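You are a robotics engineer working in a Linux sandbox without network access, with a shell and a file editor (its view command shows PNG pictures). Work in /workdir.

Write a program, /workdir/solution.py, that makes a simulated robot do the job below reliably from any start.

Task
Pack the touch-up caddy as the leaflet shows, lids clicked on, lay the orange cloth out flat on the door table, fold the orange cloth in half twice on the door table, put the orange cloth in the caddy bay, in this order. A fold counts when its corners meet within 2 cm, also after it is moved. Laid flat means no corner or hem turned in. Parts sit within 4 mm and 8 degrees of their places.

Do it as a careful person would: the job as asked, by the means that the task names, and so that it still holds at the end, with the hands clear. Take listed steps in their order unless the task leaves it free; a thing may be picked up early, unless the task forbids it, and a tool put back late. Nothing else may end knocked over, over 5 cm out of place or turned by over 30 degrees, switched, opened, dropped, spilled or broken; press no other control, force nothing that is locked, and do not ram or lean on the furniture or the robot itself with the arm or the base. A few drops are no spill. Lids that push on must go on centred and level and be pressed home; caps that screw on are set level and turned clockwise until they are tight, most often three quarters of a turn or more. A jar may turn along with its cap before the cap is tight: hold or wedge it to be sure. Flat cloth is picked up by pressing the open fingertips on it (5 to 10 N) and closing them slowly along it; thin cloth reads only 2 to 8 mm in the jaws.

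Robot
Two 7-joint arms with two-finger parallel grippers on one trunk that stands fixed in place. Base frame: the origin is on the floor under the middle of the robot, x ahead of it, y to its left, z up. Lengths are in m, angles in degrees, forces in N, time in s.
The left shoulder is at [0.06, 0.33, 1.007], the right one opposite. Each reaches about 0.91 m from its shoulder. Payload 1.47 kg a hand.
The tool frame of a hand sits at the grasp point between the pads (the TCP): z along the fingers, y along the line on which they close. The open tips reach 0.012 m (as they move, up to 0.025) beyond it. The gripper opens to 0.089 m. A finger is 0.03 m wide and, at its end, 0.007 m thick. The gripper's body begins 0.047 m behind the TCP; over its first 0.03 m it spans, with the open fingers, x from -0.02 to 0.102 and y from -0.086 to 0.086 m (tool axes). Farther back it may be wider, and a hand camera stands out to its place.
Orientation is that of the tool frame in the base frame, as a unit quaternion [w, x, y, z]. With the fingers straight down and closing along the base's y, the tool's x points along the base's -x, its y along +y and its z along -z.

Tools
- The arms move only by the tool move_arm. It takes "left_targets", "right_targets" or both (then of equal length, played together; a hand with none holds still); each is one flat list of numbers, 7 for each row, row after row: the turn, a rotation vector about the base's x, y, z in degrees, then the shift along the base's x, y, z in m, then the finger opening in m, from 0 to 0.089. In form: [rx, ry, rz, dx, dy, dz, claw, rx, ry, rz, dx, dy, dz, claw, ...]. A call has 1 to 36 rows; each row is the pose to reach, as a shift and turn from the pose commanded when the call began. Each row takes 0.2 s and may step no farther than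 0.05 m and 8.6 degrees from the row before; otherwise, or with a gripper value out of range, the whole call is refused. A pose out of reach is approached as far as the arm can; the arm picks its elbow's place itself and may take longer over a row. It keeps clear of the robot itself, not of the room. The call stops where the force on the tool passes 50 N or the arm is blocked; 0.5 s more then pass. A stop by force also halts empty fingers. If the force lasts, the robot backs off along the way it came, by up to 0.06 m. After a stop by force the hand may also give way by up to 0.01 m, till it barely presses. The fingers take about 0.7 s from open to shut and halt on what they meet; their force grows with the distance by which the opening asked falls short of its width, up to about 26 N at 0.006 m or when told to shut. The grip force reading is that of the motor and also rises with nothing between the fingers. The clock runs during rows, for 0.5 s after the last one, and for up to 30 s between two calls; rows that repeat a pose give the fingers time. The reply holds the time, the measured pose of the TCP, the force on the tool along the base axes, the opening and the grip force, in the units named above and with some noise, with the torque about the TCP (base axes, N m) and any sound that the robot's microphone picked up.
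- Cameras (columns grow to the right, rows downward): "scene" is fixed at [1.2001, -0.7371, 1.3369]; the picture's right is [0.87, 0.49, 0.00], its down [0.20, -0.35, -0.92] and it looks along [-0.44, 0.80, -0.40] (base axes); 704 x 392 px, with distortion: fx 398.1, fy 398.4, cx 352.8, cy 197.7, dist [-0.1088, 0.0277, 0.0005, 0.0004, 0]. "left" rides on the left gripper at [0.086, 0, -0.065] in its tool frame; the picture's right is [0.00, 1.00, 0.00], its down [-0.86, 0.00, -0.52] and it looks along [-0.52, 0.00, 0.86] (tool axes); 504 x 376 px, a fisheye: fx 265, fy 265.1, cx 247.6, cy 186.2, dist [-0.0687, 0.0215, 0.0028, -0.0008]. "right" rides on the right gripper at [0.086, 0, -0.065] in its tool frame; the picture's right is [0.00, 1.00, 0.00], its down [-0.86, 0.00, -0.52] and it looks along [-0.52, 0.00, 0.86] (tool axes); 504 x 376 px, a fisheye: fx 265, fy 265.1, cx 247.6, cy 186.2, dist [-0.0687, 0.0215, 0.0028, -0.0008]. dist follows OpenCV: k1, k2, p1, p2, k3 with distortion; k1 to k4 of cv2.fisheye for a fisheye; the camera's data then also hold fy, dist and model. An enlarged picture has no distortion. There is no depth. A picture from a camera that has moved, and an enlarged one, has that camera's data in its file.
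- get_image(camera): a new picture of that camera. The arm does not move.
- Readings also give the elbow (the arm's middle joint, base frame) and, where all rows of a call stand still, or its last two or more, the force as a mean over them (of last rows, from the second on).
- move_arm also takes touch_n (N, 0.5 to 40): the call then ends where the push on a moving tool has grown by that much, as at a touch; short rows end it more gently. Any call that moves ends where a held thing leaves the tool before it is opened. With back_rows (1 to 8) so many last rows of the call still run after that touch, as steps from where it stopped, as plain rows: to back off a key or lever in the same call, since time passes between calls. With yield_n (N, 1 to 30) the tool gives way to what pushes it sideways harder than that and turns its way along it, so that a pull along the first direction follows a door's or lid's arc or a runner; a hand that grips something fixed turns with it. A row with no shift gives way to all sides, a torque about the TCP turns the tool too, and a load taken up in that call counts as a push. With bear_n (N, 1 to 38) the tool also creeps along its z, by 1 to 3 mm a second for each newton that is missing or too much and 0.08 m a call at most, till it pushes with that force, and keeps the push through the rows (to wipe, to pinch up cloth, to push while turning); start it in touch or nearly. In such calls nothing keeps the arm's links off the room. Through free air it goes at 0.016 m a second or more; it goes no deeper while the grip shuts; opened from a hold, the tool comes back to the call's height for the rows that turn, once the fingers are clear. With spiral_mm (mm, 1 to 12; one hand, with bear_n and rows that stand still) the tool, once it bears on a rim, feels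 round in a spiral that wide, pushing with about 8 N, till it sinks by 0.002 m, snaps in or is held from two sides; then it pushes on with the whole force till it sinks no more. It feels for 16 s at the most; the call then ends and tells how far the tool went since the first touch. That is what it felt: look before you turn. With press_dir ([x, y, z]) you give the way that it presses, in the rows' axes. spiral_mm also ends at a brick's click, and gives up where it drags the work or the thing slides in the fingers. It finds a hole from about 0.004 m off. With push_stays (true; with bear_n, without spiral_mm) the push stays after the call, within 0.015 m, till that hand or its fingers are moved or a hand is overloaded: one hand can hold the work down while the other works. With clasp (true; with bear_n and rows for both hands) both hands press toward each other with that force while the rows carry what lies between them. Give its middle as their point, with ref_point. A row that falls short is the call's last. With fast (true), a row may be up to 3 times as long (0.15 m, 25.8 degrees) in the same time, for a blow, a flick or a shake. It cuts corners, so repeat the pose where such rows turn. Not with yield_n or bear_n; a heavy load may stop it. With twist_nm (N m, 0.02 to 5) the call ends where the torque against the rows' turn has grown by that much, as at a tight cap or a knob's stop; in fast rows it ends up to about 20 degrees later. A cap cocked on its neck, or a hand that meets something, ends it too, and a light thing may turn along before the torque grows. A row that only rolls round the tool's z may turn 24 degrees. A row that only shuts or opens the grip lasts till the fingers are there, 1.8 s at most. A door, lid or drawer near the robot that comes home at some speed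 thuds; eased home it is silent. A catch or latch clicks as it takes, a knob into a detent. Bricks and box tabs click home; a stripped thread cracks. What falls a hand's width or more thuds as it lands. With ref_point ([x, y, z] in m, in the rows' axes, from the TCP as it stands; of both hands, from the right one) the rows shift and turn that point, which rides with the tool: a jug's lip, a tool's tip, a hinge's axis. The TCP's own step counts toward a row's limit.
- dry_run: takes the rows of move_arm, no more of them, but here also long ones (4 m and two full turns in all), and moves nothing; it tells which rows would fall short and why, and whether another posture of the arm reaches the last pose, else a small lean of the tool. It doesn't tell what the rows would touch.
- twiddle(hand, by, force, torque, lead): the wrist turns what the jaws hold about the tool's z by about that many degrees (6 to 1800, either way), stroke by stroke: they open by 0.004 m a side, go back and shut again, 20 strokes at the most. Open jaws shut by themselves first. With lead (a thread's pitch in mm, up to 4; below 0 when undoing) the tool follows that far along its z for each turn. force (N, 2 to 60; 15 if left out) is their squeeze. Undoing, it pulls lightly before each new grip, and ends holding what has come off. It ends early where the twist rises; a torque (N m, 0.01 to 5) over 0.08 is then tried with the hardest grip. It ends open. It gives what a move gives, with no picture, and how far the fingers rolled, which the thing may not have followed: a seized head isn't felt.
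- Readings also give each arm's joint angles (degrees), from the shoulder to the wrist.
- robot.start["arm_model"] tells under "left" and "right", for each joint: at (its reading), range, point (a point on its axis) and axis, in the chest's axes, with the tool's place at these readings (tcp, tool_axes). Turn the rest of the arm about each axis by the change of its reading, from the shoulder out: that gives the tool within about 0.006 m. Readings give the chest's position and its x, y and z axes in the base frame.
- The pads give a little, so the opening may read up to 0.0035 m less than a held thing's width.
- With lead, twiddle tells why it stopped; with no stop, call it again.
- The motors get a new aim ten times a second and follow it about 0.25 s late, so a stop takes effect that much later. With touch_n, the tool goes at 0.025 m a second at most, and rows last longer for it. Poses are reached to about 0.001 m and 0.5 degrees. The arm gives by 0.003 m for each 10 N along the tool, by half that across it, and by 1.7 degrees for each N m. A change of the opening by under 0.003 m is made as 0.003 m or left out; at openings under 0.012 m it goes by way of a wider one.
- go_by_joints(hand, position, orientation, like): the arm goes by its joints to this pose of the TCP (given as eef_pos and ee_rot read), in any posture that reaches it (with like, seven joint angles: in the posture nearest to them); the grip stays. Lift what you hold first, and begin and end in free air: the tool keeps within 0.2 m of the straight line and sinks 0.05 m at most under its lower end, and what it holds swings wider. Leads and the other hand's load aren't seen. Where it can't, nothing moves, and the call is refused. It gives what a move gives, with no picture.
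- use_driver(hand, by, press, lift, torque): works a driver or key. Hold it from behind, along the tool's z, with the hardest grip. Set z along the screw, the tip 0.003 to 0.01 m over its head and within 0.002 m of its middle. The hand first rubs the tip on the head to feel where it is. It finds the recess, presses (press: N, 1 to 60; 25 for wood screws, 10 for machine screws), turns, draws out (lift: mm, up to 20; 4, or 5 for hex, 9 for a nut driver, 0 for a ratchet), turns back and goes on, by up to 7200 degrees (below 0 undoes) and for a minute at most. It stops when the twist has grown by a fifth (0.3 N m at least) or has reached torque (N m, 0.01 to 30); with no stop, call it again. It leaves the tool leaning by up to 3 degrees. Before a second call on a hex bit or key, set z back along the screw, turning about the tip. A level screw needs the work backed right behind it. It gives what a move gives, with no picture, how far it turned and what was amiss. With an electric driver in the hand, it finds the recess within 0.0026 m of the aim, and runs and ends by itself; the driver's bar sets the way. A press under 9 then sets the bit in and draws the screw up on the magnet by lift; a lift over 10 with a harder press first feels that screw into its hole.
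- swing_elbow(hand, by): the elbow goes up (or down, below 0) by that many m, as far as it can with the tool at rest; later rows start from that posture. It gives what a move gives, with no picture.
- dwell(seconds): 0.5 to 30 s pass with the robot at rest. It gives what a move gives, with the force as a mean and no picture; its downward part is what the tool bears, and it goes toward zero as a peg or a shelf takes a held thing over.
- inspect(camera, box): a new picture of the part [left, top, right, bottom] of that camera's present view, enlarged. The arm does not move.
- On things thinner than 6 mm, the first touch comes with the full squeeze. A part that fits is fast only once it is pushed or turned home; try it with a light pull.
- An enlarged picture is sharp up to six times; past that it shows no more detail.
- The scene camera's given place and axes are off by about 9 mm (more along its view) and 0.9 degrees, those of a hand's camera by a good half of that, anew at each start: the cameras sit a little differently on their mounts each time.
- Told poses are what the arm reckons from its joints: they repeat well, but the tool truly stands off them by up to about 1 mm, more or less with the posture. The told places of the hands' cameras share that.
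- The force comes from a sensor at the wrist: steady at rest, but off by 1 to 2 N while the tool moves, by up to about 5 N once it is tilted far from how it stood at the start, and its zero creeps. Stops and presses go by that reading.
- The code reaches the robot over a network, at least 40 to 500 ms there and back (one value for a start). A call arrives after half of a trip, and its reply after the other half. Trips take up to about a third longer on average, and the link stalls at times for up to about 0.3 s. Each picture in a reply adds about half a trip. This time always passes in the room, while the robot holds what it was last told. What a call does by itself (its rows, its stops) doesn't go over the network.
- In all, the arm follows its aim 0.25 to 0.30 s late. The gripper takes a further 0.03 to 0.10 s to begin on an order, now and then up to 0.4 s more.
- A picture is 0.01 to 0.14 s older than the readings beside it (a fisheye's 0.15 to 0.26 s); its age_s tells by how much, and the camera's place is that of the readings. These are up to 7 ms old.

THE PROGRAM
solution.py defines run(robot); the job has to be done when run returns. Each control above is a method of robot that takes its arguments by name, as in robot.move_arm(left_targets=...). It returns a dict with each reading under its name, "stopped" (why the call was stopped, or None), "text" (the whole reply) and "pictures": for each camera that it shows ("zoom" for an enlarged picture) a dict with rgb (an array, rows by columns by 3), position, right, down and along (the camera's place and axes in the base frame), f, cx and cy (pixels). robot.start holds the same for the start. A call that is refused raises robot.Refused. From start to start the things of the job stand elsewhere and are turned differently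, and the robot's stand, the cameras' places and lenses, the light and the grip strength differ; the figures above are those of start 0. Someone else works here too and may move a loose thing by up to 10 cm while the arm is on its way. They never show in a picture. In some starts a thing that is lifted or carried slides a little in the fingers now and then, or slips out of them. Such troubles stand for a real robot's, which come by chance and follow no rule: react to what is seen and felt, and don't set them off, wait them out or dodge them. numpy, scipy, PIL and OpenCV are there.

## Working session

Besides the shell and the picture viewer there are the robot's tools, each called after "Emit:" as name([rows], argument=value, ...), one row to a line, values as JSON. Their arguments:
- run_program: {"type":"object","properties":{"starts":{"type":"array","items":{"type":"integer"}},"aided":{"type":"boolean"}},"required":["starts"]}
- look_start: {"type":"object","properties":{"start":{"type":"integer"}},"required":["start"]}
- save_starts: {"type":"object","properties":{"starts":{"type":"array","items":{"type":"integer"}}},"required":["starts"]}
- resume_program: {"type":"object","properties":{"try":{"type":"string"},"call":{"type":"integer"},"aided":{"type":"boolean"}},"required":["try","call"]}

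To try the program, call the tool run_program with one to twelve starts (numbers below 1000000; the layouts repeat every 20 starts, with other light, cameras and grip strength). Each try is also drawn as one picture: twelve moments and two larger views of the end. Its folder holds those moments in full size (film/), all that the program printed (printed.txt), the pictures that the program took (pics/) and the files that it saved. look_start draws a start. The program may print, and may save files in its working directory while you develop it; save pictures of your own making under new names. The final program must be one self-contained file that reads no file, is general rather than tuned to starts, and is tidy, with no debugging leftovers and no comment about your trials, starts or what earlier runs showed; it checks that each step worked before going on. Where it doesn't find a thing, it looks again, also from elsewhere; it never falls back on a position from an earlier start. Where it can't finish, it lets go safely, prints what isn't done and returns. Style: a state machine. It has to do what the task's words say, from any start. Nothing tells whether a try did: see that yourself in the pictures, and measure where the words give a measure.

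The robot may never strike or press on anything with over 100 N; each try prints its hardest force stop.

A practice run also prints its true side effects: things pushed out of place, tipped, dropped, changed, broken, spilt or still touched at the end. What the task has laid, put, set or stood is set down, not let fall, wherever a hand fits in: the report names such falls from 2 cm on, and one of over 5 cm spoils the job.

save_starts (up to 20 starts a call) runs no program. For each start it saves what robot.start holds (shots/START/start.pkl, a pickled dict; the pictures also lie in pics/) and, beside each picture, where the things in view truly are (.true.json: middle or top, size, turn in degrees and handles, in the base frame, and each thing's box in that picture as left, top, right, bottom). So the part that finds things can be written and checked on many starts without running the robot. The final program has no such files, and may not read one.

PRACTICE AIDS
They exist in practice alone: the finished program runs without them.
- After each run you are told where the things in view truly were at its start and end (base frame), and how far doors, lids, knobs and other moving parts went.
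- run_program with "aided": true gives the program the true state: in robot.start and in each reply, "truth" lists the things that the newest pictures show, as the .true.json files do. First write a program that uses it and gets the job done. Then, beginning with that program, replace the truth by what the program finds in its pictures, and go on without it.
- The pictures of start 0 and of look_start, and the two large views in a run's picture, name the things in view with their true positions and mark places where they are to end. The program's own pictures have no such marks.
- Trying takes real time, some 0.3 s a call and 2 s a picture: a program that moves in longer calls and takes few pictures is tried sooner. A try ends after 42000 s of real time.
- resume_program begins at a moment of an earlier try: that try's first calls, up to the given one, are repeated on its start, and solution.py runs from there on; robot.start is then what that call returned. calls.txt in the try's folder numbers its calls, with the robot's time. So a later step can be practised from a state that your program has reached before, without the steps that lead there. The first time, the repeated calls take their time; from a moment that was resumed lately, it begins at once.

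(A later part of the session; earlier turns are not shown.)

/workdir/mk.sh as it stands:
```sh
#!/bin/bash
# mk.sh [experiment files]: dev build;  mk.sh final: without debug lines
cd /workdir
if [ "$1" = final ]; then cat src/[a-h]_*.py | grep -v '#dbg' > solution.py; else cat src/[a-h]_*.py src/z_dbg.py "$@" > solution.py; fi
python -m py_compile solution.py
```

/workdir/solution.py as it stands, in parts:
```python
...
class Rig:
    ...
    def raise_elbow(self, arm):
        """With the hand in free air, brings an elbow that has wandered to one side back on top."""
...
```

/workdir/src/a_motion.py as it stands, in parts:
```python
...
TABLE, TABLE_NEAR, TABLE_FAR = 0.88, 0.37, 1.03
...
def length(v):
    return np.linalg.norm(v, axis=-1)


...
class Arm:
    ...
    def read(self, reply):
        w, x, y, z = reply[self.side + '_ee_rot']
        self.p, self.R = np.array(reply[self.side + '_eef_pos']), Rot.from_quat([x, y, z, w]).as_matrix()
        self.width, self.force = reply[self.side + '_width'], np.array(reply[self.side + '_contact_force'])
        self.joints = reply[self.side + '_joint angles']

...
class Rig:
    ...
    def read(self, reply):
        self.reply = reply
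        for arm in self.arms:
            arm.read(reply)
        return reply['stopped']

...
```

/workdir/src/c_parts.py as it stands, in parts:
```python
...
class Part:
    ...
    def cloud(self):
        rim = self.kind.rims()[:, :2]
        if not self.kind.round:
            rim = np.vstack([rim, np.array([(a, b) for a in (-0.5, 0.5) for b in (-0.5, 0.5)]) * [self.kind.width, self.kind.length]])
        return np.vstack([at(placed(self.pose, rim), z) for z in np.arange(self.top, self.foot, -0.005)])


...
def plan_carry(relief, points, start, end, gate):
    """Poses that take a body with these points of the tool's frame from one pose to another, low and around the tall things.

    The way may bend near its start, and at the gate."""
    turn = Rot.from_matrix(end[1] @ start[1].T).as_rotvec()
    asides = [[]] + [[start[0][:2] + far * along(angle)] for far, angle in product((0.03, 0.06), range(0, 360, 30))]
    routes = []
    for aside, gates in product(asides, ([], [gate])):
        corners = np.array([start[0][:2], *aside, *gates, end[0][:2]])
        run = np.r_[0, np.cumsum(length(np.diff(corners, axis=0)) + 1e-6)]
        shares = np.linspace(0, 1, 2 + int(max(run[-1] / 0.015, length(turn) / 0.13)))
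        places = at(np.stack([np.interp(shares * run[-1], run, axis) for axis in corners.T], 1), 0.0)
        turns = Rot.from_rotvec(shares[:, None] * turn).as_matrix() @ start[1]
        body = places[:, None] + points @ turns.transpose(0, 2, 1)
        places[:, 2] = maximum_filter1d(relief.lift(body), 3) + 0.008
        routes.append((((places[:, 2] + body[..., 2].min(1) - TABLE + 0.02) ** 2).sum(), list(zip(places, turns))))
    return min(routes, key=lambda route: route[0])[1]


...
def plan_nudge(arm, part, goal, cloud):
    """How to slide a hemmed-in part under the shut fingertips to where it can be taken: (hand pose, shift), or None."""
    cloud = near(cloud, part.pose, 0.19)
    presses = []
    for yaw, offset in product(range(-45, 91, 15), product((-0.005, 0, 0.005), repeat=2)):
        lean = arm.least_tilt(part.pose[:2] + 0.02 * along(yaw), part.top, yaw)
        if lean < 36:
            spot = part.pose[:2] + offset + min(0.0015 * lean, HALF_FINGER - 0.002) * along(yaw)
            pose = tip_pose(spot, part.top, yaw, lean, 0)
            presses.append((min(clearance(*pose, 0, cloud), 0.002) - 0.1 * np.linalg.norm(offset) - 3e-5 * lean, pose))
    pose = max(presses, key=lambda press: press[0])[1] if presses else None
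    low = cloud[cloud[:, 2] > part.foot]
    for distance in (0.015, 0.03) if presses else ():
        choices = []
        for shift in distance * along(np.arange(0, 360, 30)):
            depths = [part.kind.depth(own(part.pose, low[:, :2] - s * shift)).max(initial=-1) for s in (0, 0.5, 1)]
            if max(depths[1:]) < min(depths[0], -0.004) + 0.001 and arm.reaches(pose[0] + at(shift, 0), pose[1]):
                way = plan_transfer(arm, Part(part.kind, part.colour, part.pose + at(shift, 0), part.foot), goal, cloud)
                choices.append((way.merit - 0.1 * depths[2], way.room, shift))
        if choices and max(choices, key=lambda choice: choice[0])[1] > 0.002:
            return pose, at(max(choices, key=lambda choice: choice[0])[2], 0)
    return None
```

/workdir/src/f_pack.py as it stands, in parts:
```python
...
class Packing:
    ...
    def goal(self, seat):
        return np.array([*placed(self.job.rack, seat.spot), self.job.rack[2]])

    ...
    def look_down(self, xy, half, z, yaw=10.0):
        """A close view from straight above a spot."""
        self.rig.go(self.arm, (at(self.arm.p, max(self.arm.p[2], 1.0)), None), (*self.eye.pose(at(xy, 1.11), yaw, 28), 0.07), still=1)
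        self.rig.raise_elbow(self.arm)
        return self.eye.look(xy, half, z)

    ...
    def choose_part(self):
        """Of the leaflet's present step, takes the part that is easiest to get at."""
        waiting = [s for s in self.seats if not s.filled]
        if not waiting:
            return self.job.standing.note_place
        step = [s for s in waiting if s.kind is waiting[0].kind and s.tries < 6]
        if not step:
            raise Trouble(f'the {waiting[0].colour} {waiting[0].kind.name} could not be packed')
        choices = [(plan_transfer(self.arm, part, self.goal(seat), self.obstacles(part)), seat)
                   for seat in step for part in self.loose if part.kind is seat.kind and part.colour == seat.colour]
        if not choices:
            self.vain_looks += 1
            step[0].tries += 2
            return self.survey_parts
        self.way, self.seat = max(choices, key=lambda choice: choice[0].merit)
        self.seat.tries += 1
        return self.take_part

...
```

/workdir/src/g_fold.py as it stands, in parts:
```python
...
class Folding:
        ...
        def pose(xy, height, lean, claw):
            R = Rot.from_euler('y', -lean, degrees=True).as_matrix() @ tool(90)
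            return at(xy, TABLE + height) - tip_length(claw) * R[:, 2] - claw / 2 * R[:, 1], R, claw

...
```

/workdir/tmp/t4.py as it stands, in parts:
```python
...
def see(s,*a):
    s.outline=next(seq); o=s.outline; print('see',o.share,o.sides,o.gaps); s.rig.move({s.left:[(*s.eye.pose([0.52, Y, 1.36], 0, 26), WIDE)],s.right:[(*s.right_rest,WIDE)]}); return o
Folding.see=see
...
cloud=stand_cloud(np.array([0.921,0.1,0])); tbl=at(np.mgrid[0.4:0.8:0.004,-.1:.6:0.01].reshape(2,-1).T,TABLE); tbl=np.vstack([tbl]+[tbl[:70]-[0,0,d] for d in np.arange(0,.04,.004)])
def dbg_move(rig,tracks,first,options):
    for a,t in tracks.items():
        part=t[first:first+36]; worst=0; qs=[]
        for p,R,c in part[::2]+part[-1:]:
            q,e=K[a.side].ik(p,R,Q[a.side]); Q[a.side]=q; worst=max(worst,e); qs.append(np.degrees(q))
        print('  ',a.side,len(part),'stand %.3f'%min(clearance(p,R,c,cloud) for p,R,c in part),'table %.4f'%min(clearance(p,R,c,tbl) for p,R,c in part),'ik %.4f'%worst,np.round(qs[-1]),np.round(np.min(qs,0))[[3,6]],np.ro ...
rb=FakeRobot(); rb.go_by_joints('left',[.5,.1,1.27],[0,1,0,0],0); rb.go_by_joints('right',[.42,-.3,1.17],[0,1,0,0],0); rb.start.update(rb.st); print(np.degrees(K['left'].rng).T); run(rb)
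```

View /workdir/tmp/z.png

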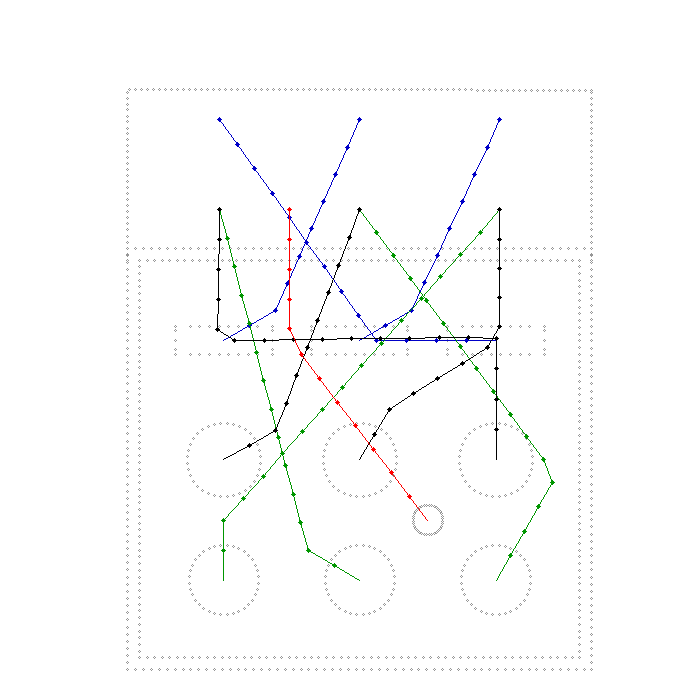

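```bash
cd /workdir; grep -h -A1 "== stick walnut" runs/023_start{21,25,30,35}/log.txt | grep " at " | cut -c1-90; python - <<'EOF'
p='src/c_parts.py'; s=open(p).read()
s=s.replace("for z in np.arange(self.top, self.foot, -0.005)])","for z in np.linspace(self.top, self.foot, 2 + int(self.kind.height / 0.006))])")
s=s.replace("routes.append((((places[:, 2] + body[..., 2].min(1) - TABLE + 0.02) ** 2).sum(), list(zip(places, turns))))",
"cost = ((places[:, 2] + body[..., 2].min(1) - TABLE + 0.02) ** 2).sum() * (0.85 if gates else 1)\n        routes.append((cost, list(zip(places, turns))))")
s=s.replace("low = cloud[cloud[:, 2] > part.foot]","low = cloud[cloud[:, 2] > part.foot + 0.001]")
open(p,'w').write(s)
p='src/f_pack.py'; s=open(p).read()
s=s.replace("self.way, self.seat = max(choices, key=lambda choice: choice[0].merit)","self.way, self.seat = max(choices, key=lambda choice: choice[0].merit - 0.02 * length(choice[0].part.pose[:2] - self.goal(choice[1])[:2]))")
open(p,'w').write(s)
EOF
./mk.sh dev/x9.py; python tmp/t6.py; sed -i 's/def dbg_move(rig,tracks,first,options):/def dbg_move(rig,tracks,options):/; s/part=t\[first:first+36\]; /part=list(t); /; s/s.right_rest/s.rest(s.right)/; s/; run(rb)$/\njob=Job(rb); job.rack=np.array([.655,.68,0]); S=job.standing; S.home=np.array([.508,.084,2]); S.pose=np.array([.921,.1,0]); F=job.folding; F.let_go_at=np.zeros((0,2)); F.outline=mk((.6,Y),10,.3,.3)\nfor n in ("stroke_corners","lay_anew"): print(n); F.outline.gaps[:]=.01; getattr(F,n)()\nF.outline=mk((.58,Y),3,.31,.31); F.strokes=1; F.see_in_room=lambda:F.outline\nfor k in range(4):\n    F.outline.gaps[:]=0; F.outline.gaps[k]=.02; F.strokes=1; st_=F.look_at_cloth(); print(F.outline.corners[k],st_.__name__,[(p.xy,p.yaw,p.tilt) for p in F.pinches]); st_()/' tmp/t4.py; python tmp/t4.py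 2>&1 | cut -c1-170
```

```text
   at [ 0.589  0.613 -0.054] room 0.0093 90 39 0.012 89.94573032682396 ([0.59, 0.612, 0.89
   at [ 0.59   0.612 -0.397] room 0.0095 90 39 0.012 89.60295526377644 ([0.59, 0.612, 0.89
   at [ 0.59   0.613 -0.051] room 0.0094 90 39 0.012 89.94920306857733 ([0.59, 0.612, 0.89
   at [ 0.591  0.61  -0.209] room 0.0089 90 39 0.012 89.79114268812486 ([0.59, 0.612, 0.89
stick white 6 0.0 0.0
    10 [17, 20, 27, 27, 27, 27, 27, 27, 27, 27]
    0.04
stick sage 24 90.0 90.0
    13 [8, 8, 14, 14, 14, 23, 27, 27, 27, 27, 27, 27, 27]
    0.04
stick walnut 39 90.0 90.0
    14 [8, 8, 8, 15, 15, 23, 27, 27, 27, 27, 27, 27, 27, 27]
    0.04
jar sage 3 15.0 15.0
    18 [8, 35, 35, 35, 27, 27, 27, 26, 20, 20, 20, 8, 8, 27, 27, 27, 27, 27]
    0.05
jar walnut 12 0.0 15.0
    15 [8, 30, 30, 30, 30, 20, 20, 20, 20, 20, 27, 27, 27, 27, 27]
    0.05
jar white 0 15.0 15.0
    18 [8, 8, 8, 20, 20, 20, 20, 20, 20, 20, 20, 8, 8, 27, 27, 27, 27, 27]
    0.05
lid black 3 30.0 30.0
    10 [8, 8, 8, 8, 13, 27, 51, 51, 51, 51]
    0.04
lid black 0 -60.0 15.0
    12 [8, 8, 8, 8, 8, 8, 14, 27, 51, 51, 51, 51]
    0.04
lid black 12 60.0 15.0
    10 [8, 8, 8, 8, 8, 27, 51, 51, 51, 51]
    0.04
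marker walnut 9 15.0 15.0
    13 [8, 8, 8, 8, 8, 8, 8, 8, 8, 27, 27, 27, 27]
    0.05
[[-175. -116. -175.   -3. -175.  -95. -175.]
 [ 175.  118.  175.  181.  175.  178.  175.]]
stroke_corners
stroke left [0.427 0.24 ] 0.01 55.00861152389467 0.0
   left 9 stand 0.149 table 0.0300 ik 0.0000 [  9.  -2.   8. 125.   0.  57.  72.] [53. 36.] [125.  72.]
   left 16 stand 0.149 table -0.0012 ik 0.0000 [  8.  -8.   7. 135.   1.  53.  70.] [127.  70.] [136.  72.]
   left 3 stand 0.174 table 0.0520 ik 0.0000 [  8. -13.   6. 124.   2.  69.  69.] [124.  69.] [131.  69.]
   left 8 stand 0.208 table 0.1291 ik 0.0000 [ 15. -46. -20. 130. -14.  64.  -1.] [126.  -1.] [131.  61.]
stroke right [ 0.479 -0.054] 0.01 -34.991704629956985 0.0
   right 11 stand 0.122 table 0.0300 ik 0.0000 [26. 21. 12. 95. -5. 64. 74.] [86. 14.] [105.  74.]
   right 16 stand 0.122 table -0.0012 ik 0.0000 [ 24.  15.  12. 107.  -4.  58.  72.] [97. 72.] [109.  75.]
   right 3 stand 0.138 table 0.0520 ik 0.0000 [24. 11. 12. 97. -2. 73. 71.] [97. 71.] [104.  72.]
   right 7 stand 0.182 table 0.1302 ik 0.0000 [ 23. -44.  -7. 131. -15.  64.  19.] [104.  19.] [131.  65.]
stroke right [ 0.773 -0.002] 0.01 55.008276173608806 20.0
   right 12 stand 0.052 table 0.0233 ik 0.0000 [ 28.  45.  -3.  62.  13.  56. -34.] [ 62. -34.] [130.  16.]
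   right 16 stand 0.024 table -0.0012 ik 0.0000 [ 25.  54.  -2.  50.  14.  59. -36.] [ 50. -37.] [ 65. -35.]
   right 3 stand 0.022 table 0.0393 ik 0.0000 [ 25.  51.  -2.  41.  13.  68. -35.] [ 41. -35.] [ 45. -35.]
   right 11 stand 0.038 table 0.0931 ik 0.0000 [ 13. -44.  -2. 131.  -8.  63.  14.] [ 66. -32.] [131.  14.]
stroke left [0.721 0.292] 0.01 -34.991506280190364 0.0
   left 10 stand 0.043 table 0.0300 ik 0.0000 [ 20.  33. -16.  77.   9.  70. -31.] [ 73. -31.] [127.  -3.]
   left 16 stand 0.026 table -0.0012 ik 0.0000 [ 16.  39. -16.  72.  10.  70. -35.] [ 72. -35.] [ 80. -31.]
   left 3 stand 0.026 table 0.0520 ik 0.0000 [ 15.  39. -16.  56.  10.  86. -34.] [ 56. -34.] [ 68. -34.]
   left 8 stand 0.066 table 0.1248 ik 0.0000 [  4. -43. -14. 130.  -6.  63.  -8.] [ 76. -31.] [130.  -8.]
lay_anew
   left 11 stand 0.029 table 0.0300 ik 0.0000 [ 11.  37.  -8.  71.   5.  72. -31.] [ 59. -31.] [127. -10.]
   left 16 stand 0.029 table -0.0035 ik 0.0000 [ 13.  35.  -8.  74.   5.  71. -30.] [ 73. -31.] [ 78. -30.]
pinch None [([0.7, 0.262], -35, 0, 0.002)]
one hand [0.721 0.292] 97 1 0.0
   left 19 stand 0.038 table 0.0700 ik 0.0000 [44. 22. -6. 44.  3. 65. 39.] [ 40. -29.] [69. 39.]
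   left 23 stand 0.130 table 0.0080 ik 0.0000 [ 15.  15. -17. 108.   5.  58.  -5.] [40. -5.] [108.  39.]
   left 11 stand 0.130 table -0.0012 ik 0.0000 [ 13.  15. -18. 107.   5.  59.  -7.] [107.  -8.] [109.  -5.]
   left 2 stand 0.130 table 0.0639 ik 0.0000 [ 13.  11. -18.  97.   4.  73.  -6.] [97. -6.] [103.  -6.]
[0.418 0.265] lay_from_both_hands [(array([0.716, 0.251]), np.float64(2.9897829135790346), np.float64(0.0)), (array([0.729, 0.002]), np.float64(2.9897829135790346), np.fl
   left 12 stand 0.035 table 0.0300 ik 0.0000 [ 15.  42. -14.  63.  10.  76.   5.] [57. -5.] [94.  6.]
   right 12 stand 0.045 table 0.0241 ik 0.0000 [ 25.  49.   7.  55. -13.  62.  31.] [55. 16.] [129.  31.]
   left 16 stand 0.028 table -0.0035 ik 0.0000 [ 16.  43. -13.  61.   9.  77.   7.] [61.  5.] [67.  7.]
   right 16 stand 0.038 table -0.0030 ik 0.0000 [ 27.  52.   6.  49. -14.  65.  32.] [49. 31.] [59. 33.]
pinch None [([0.716, 0.251], 3, 0, 0.002), ([0.729, 0.002], 3, 16, 0.002)]
   left 11 stand 0.065 table 0.0642 ik 0.0000 [ 27.  -4. -10.  76.  -1. 109.  17.] [68.  8.] [80. 17.]
   right 11 stand 0.068 table 0.0534 ik 0.0000 [ 35.  21.  12.  43.  -5. 112.  44.] [40. 32.] [49. 44.]
   left 5 stand 0.312 table 0.3350 ik 0.0000 [ 22.  -8. -17.  79.  -2. 109.   5.] [77.  5.] [79. 14.]
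   right 5 stand 0.308 table 0.3269 ik 0.0000 [ 26.   4.   8.  67.   0. 105.  33.] [50. 33.] [67. 42.]
taut square False 0.387 0.002 0.002
   left 20 stand 0.073 table 0.0080 ik 0.0000 [ 14.  29. -16.  88.   8.  64.  -3.] [88. -3.] [133.  12.]
   right 20 stand 0.073 table 0.0080 ik 0.0000 [21. 40.  4. 70. -2. 71. 24.] [70. 24.] [119.  39.]
   left 11 stand 0.080 table -0.0009 ik 0.0000 [ 14.  21. -17.  99.   8.  52.  -6.] [99. -6.] [101.  -3.]
   right 11 stand 0.080 table -0.0009 ik 0.0000 [20. 30.  2. 86. -5. 57. 25.] [84. 25.] [88. 27.]
   left 2 stand 0.092 table 0.0560 ik 0.0000 [ 14.  18. -17.  90.   6.  65.  -5.] [90. -5.] [95. -5.]
   right 2 stand 0.092 table 0.0560 ik 0.0000 [20. 28.  3. 75. -4. 70. 24.] [75. 24.] [81. 24.]
[ 0.434 -0.043] lay_from_both_hands [(array([0.716, 0.251]), np.float64(2.9897829135790346), np.float64(0.0)), (array([0.729, 0.002]), np.float64(2.9897829135790346), np.
   left 5 stand 0.035 table 0.0300 ik 0.0000 [ 15.  42. -14.  63.  10.  76.   5.] [48. -1.] [80.  6.]
   right 5 stand 0.045 table 0.0241 ik 0.0000 [28. 49.  2. 55. -9. 62. 29.] [53. 26.] [69. 29.]
   left 16 stand 0.028 table -0.0035 ik 0.0000 [ 16.  43. -14.  61.  10.  77.   7.] [61.  5.] [67.  7.]
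   right 16 stand 0.038 table -0.0030 ik 0.0000 [29. 52.  2. 49. -9. 65. 30.] [49. 29.] [59. 31.]
pinch None [([0.716, 0.251], 3, 0, 0.002), ([0.729, 0.002], 3, 16, 0.002)]
   left 11 stand 0.065 table 0.0642 ik 0.0000 [ 27.  -4. -10.  76.  -1. 109.  17.] [68.  8.] [80. 17.]
   right 11 stand 0.068 table 0.0534 ik 0.0000 [ 38.  21.   7.  43.  -3. 112.  43.] [40. 30.] [49. 43.]
   left 5 stand 0.312 table 0.3350 ik 0.0000 [ 22.  -8. -17.  79.  -2. 109.   5.] [77.  5.] [79. 14.]
   right 5 stand 0.308 table 0.3269 ik 0.0000 [ 30.   4.   3.  67.   0. 105.  33.] [50. 33.] [67. 41.]
taut square False 0.387 0.002 0.002
   left 20 stand 0.073 table 0.0080 ik 0.0000 [ 14.  29. -16.  88.   8.  64.  -3.] [88. -3.] [133.  12.]
   right 20 stand 0.073 table 0.0080 ik 0.0000 [23. 40. -0. 70.  0. 71. 23.] [70. 23.] [119.  40.]
   left 11 stand 0.080 table -0.0009 ik 0.0000 [ 14.  21. -17.  99.   8.  52.  -6.] [99. -6.] [101.  -3.]
   right 11 stand 0.080 table -0.0009 ik 0.0000 [23. 30. -2. 86. -3. 57. 23.] [84. 23.] [88. 26.]
   left 2 stand 0.092 table 0.0560 ik 0.0000 [ 14.  18. -18.  90.   6.  65.  -5.] [90. -5.] [95. -5.]
   right 2 stand 0.092 table 0.0560 ik 0.0000 [23. 27. -2. 75. -2. 70. 23.] [75. 23.] [81. 23.]
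[ 0.742 -0.027] lay_from_both_hands [(array([ 0.711, -0.016]), np.float64(-86.83389070783909), np.float64(22.0)), (array([ 0.463, -0.03 ]), np.float64(-86.83389070783909)
   left 13 stand 0.052 table 0.0228 ik 0.0000 [ 18.  53.   7.  48.  15.  70. -69.] [ 40. -69.] [ 90. -11.]
   right 13 stand 0.105 table 0.0300 ik 0.0000 [ 40.   8.  -4. 113.   1.  59. 123.] [79. 32.] [113. 123.]
   left 16 stand 0.043 table -0.0012 ik 0.0000 [ 18.  46.   7.  60.  16.  65. -69.] [ 52. -71.] [ 64. -69.]
   right 16 stand 0.249 table -0.0035 ik 0.0000 [ 39.  11.  -4. 109.   1.  60. 122.] [109. 121.] [116. 123.]
pinch None [([0.711, -0.016], -87, 22, 0.002), ([0.463, -0.03], -87, 0, 0.002)]
   left 14 stand 0.086 table 0.0421 ik 0.0000 [ 25.  -4.  -8.  76.  -1. 109.  17.] [ 66. -63.] [77. 17.]
   right 14 stand 0.195 table 0.0544 ik 0.0000 [ 40.  21.   4.  43.  -2. 112.  43.] [43. 43.] [107. 116.]
   left 5 stand 0.312 table 0.3350 ik 0.0000 [ 20.  -8. -15.  79.  -2. 109.   4.] [77.  4.] [79. 14.]
   right 5 stand 0.308 table 0.3269 ik 0.0000 [ 33.   4.  -0.  67.   1. 105.  33.] [50. 33.] [67. 41.]
taut square False 0.387 0.002 0.002
   left 20 stand 0.073 table 0.0080 ik 0.0000 [ 13.  28. -14.  88.   7.  64.  -3.] [88. -3.] [133.  11.]
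   right 20 stand 0.073 table 0.0080 ik 0.0000 [24. 40. -2. 70.  2. 71. 22.] [70. 22.] [119.  41.]
   left 11 stand 0.080 table -0.0009 ik 0.0000 [ 12.  21. -15.  99.   7.  52.  -5.] [99. -6.] [101.  -3.]
   right 11 stand 0.080 table -0.0009 ik 0.0000 [25. 30. -4. 86. -1. 57. 23.] [84. 23.] [88. 25.]
   left 2 stand 0.092 table 0.0560 ik 0.0000 [ 12.  18. -16.  90.   6.  65.  -4.] [90. -5.] [95. -4.]
   right 2 stand 0.092 table 0.0560 ik 0.0000 [25. 28. -4. 75. -1. 70. 22.] [75. 22.] [81. 22.]
[0.726 0.281] lay_from_both_hands [(array([ 0.712, -0.017]), np.float64(-87.00943672776405), np.float64(22.0)), (array([ 0.463, -0.03 ]), np.float64(-87.00943672776405), 
   left 13 stand 0.051 table 0.0228 ik 0.0000 [ 18.  53.   8.  48.  14.  70. -68.] [ 44. -68.] [ 90. -10.]
   right 13 stand 0.105 table 0.0300 ik 0.0000 [ 42.   8.  -6. 113.   1.  59. 123.] [79. 31.] [113. 123.]
   left 16 stand 0.042 table -0.0015 ik 0.0000 [ 18.  46.   9.  60.  15.  65. -69.] [ 51. -70.] [ 64. -69.]
   right 16 stand 0.250 table -0.0035 ik 0.0000 [ 41.  11.  -6. 109.   1.  60. 121.] [109. 121.] [116. 123.]
pinch None [([0.712, -0.017], -87, 22, 0.002), ([0.463, -0.03], -87, 0, 0.002)]
   left 14 stand 0.086 table 0.0426 ik 0.0000 [ 23.  -4.  -6.  76.  -1. 109.  16.] [ 66. -62.] [77. 16.]
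   right 14 stand 0.195 table 0.0544 ik 0.0000 [ 41.  21.   2.  43.  -1. 112.  42.] [43. 42.] [107. 116.]
   left 5 stand 0.312 table 0.3350 ik 0.0000 [ 18.  -8. -13.  79.  -2. 109.   4.] [77.  4.] [79. 14.]
   right 5 stand 0.308 table 0.3269 ik 0.0000 [ 35.   4.  -2.  67.   1. 105.  33.] [50. 33.] [67. 40.]
taut square False 0.387 0.002 0.002
   left 20 stand 0.073 table 0.0080 ik 0.0000 [ 12.  28. -13.  88.   7.  64.  -2.] [88. -2.] [133.  10.]
   right 20 stand 0.073 table 0.0080 ik 0.0000 [26. 40. -4. 70.  3. 71. 22.] [70. 22.] [119.  41.]
   left 11 stand 0.080 table -0.0009 ik 0.0000 [ 11.  21. -14.  99.   6.  52.  -5.] [99. -5.] [101.  -2.]
   right 11 stand 0.080 table -0.0009 ik 0.0000 [26. 30. -6. 86. -0. 57. 22.] [84. 22.] [88. 24.]
   left 2 stand 0.092 table 0.0560 ik 0.0000 [ 11.  18. -14.  90.   5.  65.  -4.] [90. -4.] [95. -4.]
   right 2 stand 0.092 table 0.0560 ik 0.0000 [26. 28. -6. 75. -0. 70. 22.] [75. 22.] [81. 22.]
```

```bash
cd /workdir; python - <<'EOF'
p='src/f_pack.py'; s=open(p).read()
s=s.replace('''0.07), still=1)
        self.rig.raise_elbow(self.arm)
''','''0.07), still=1)
''')
open(p,'w').write(s)
EOF
./mk.sh dev/x9.py; python -m pyflakes solution.py 2>/dev/null | head; rm -rf src_028; cp -r src src_028
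```

```text
(no output)
```

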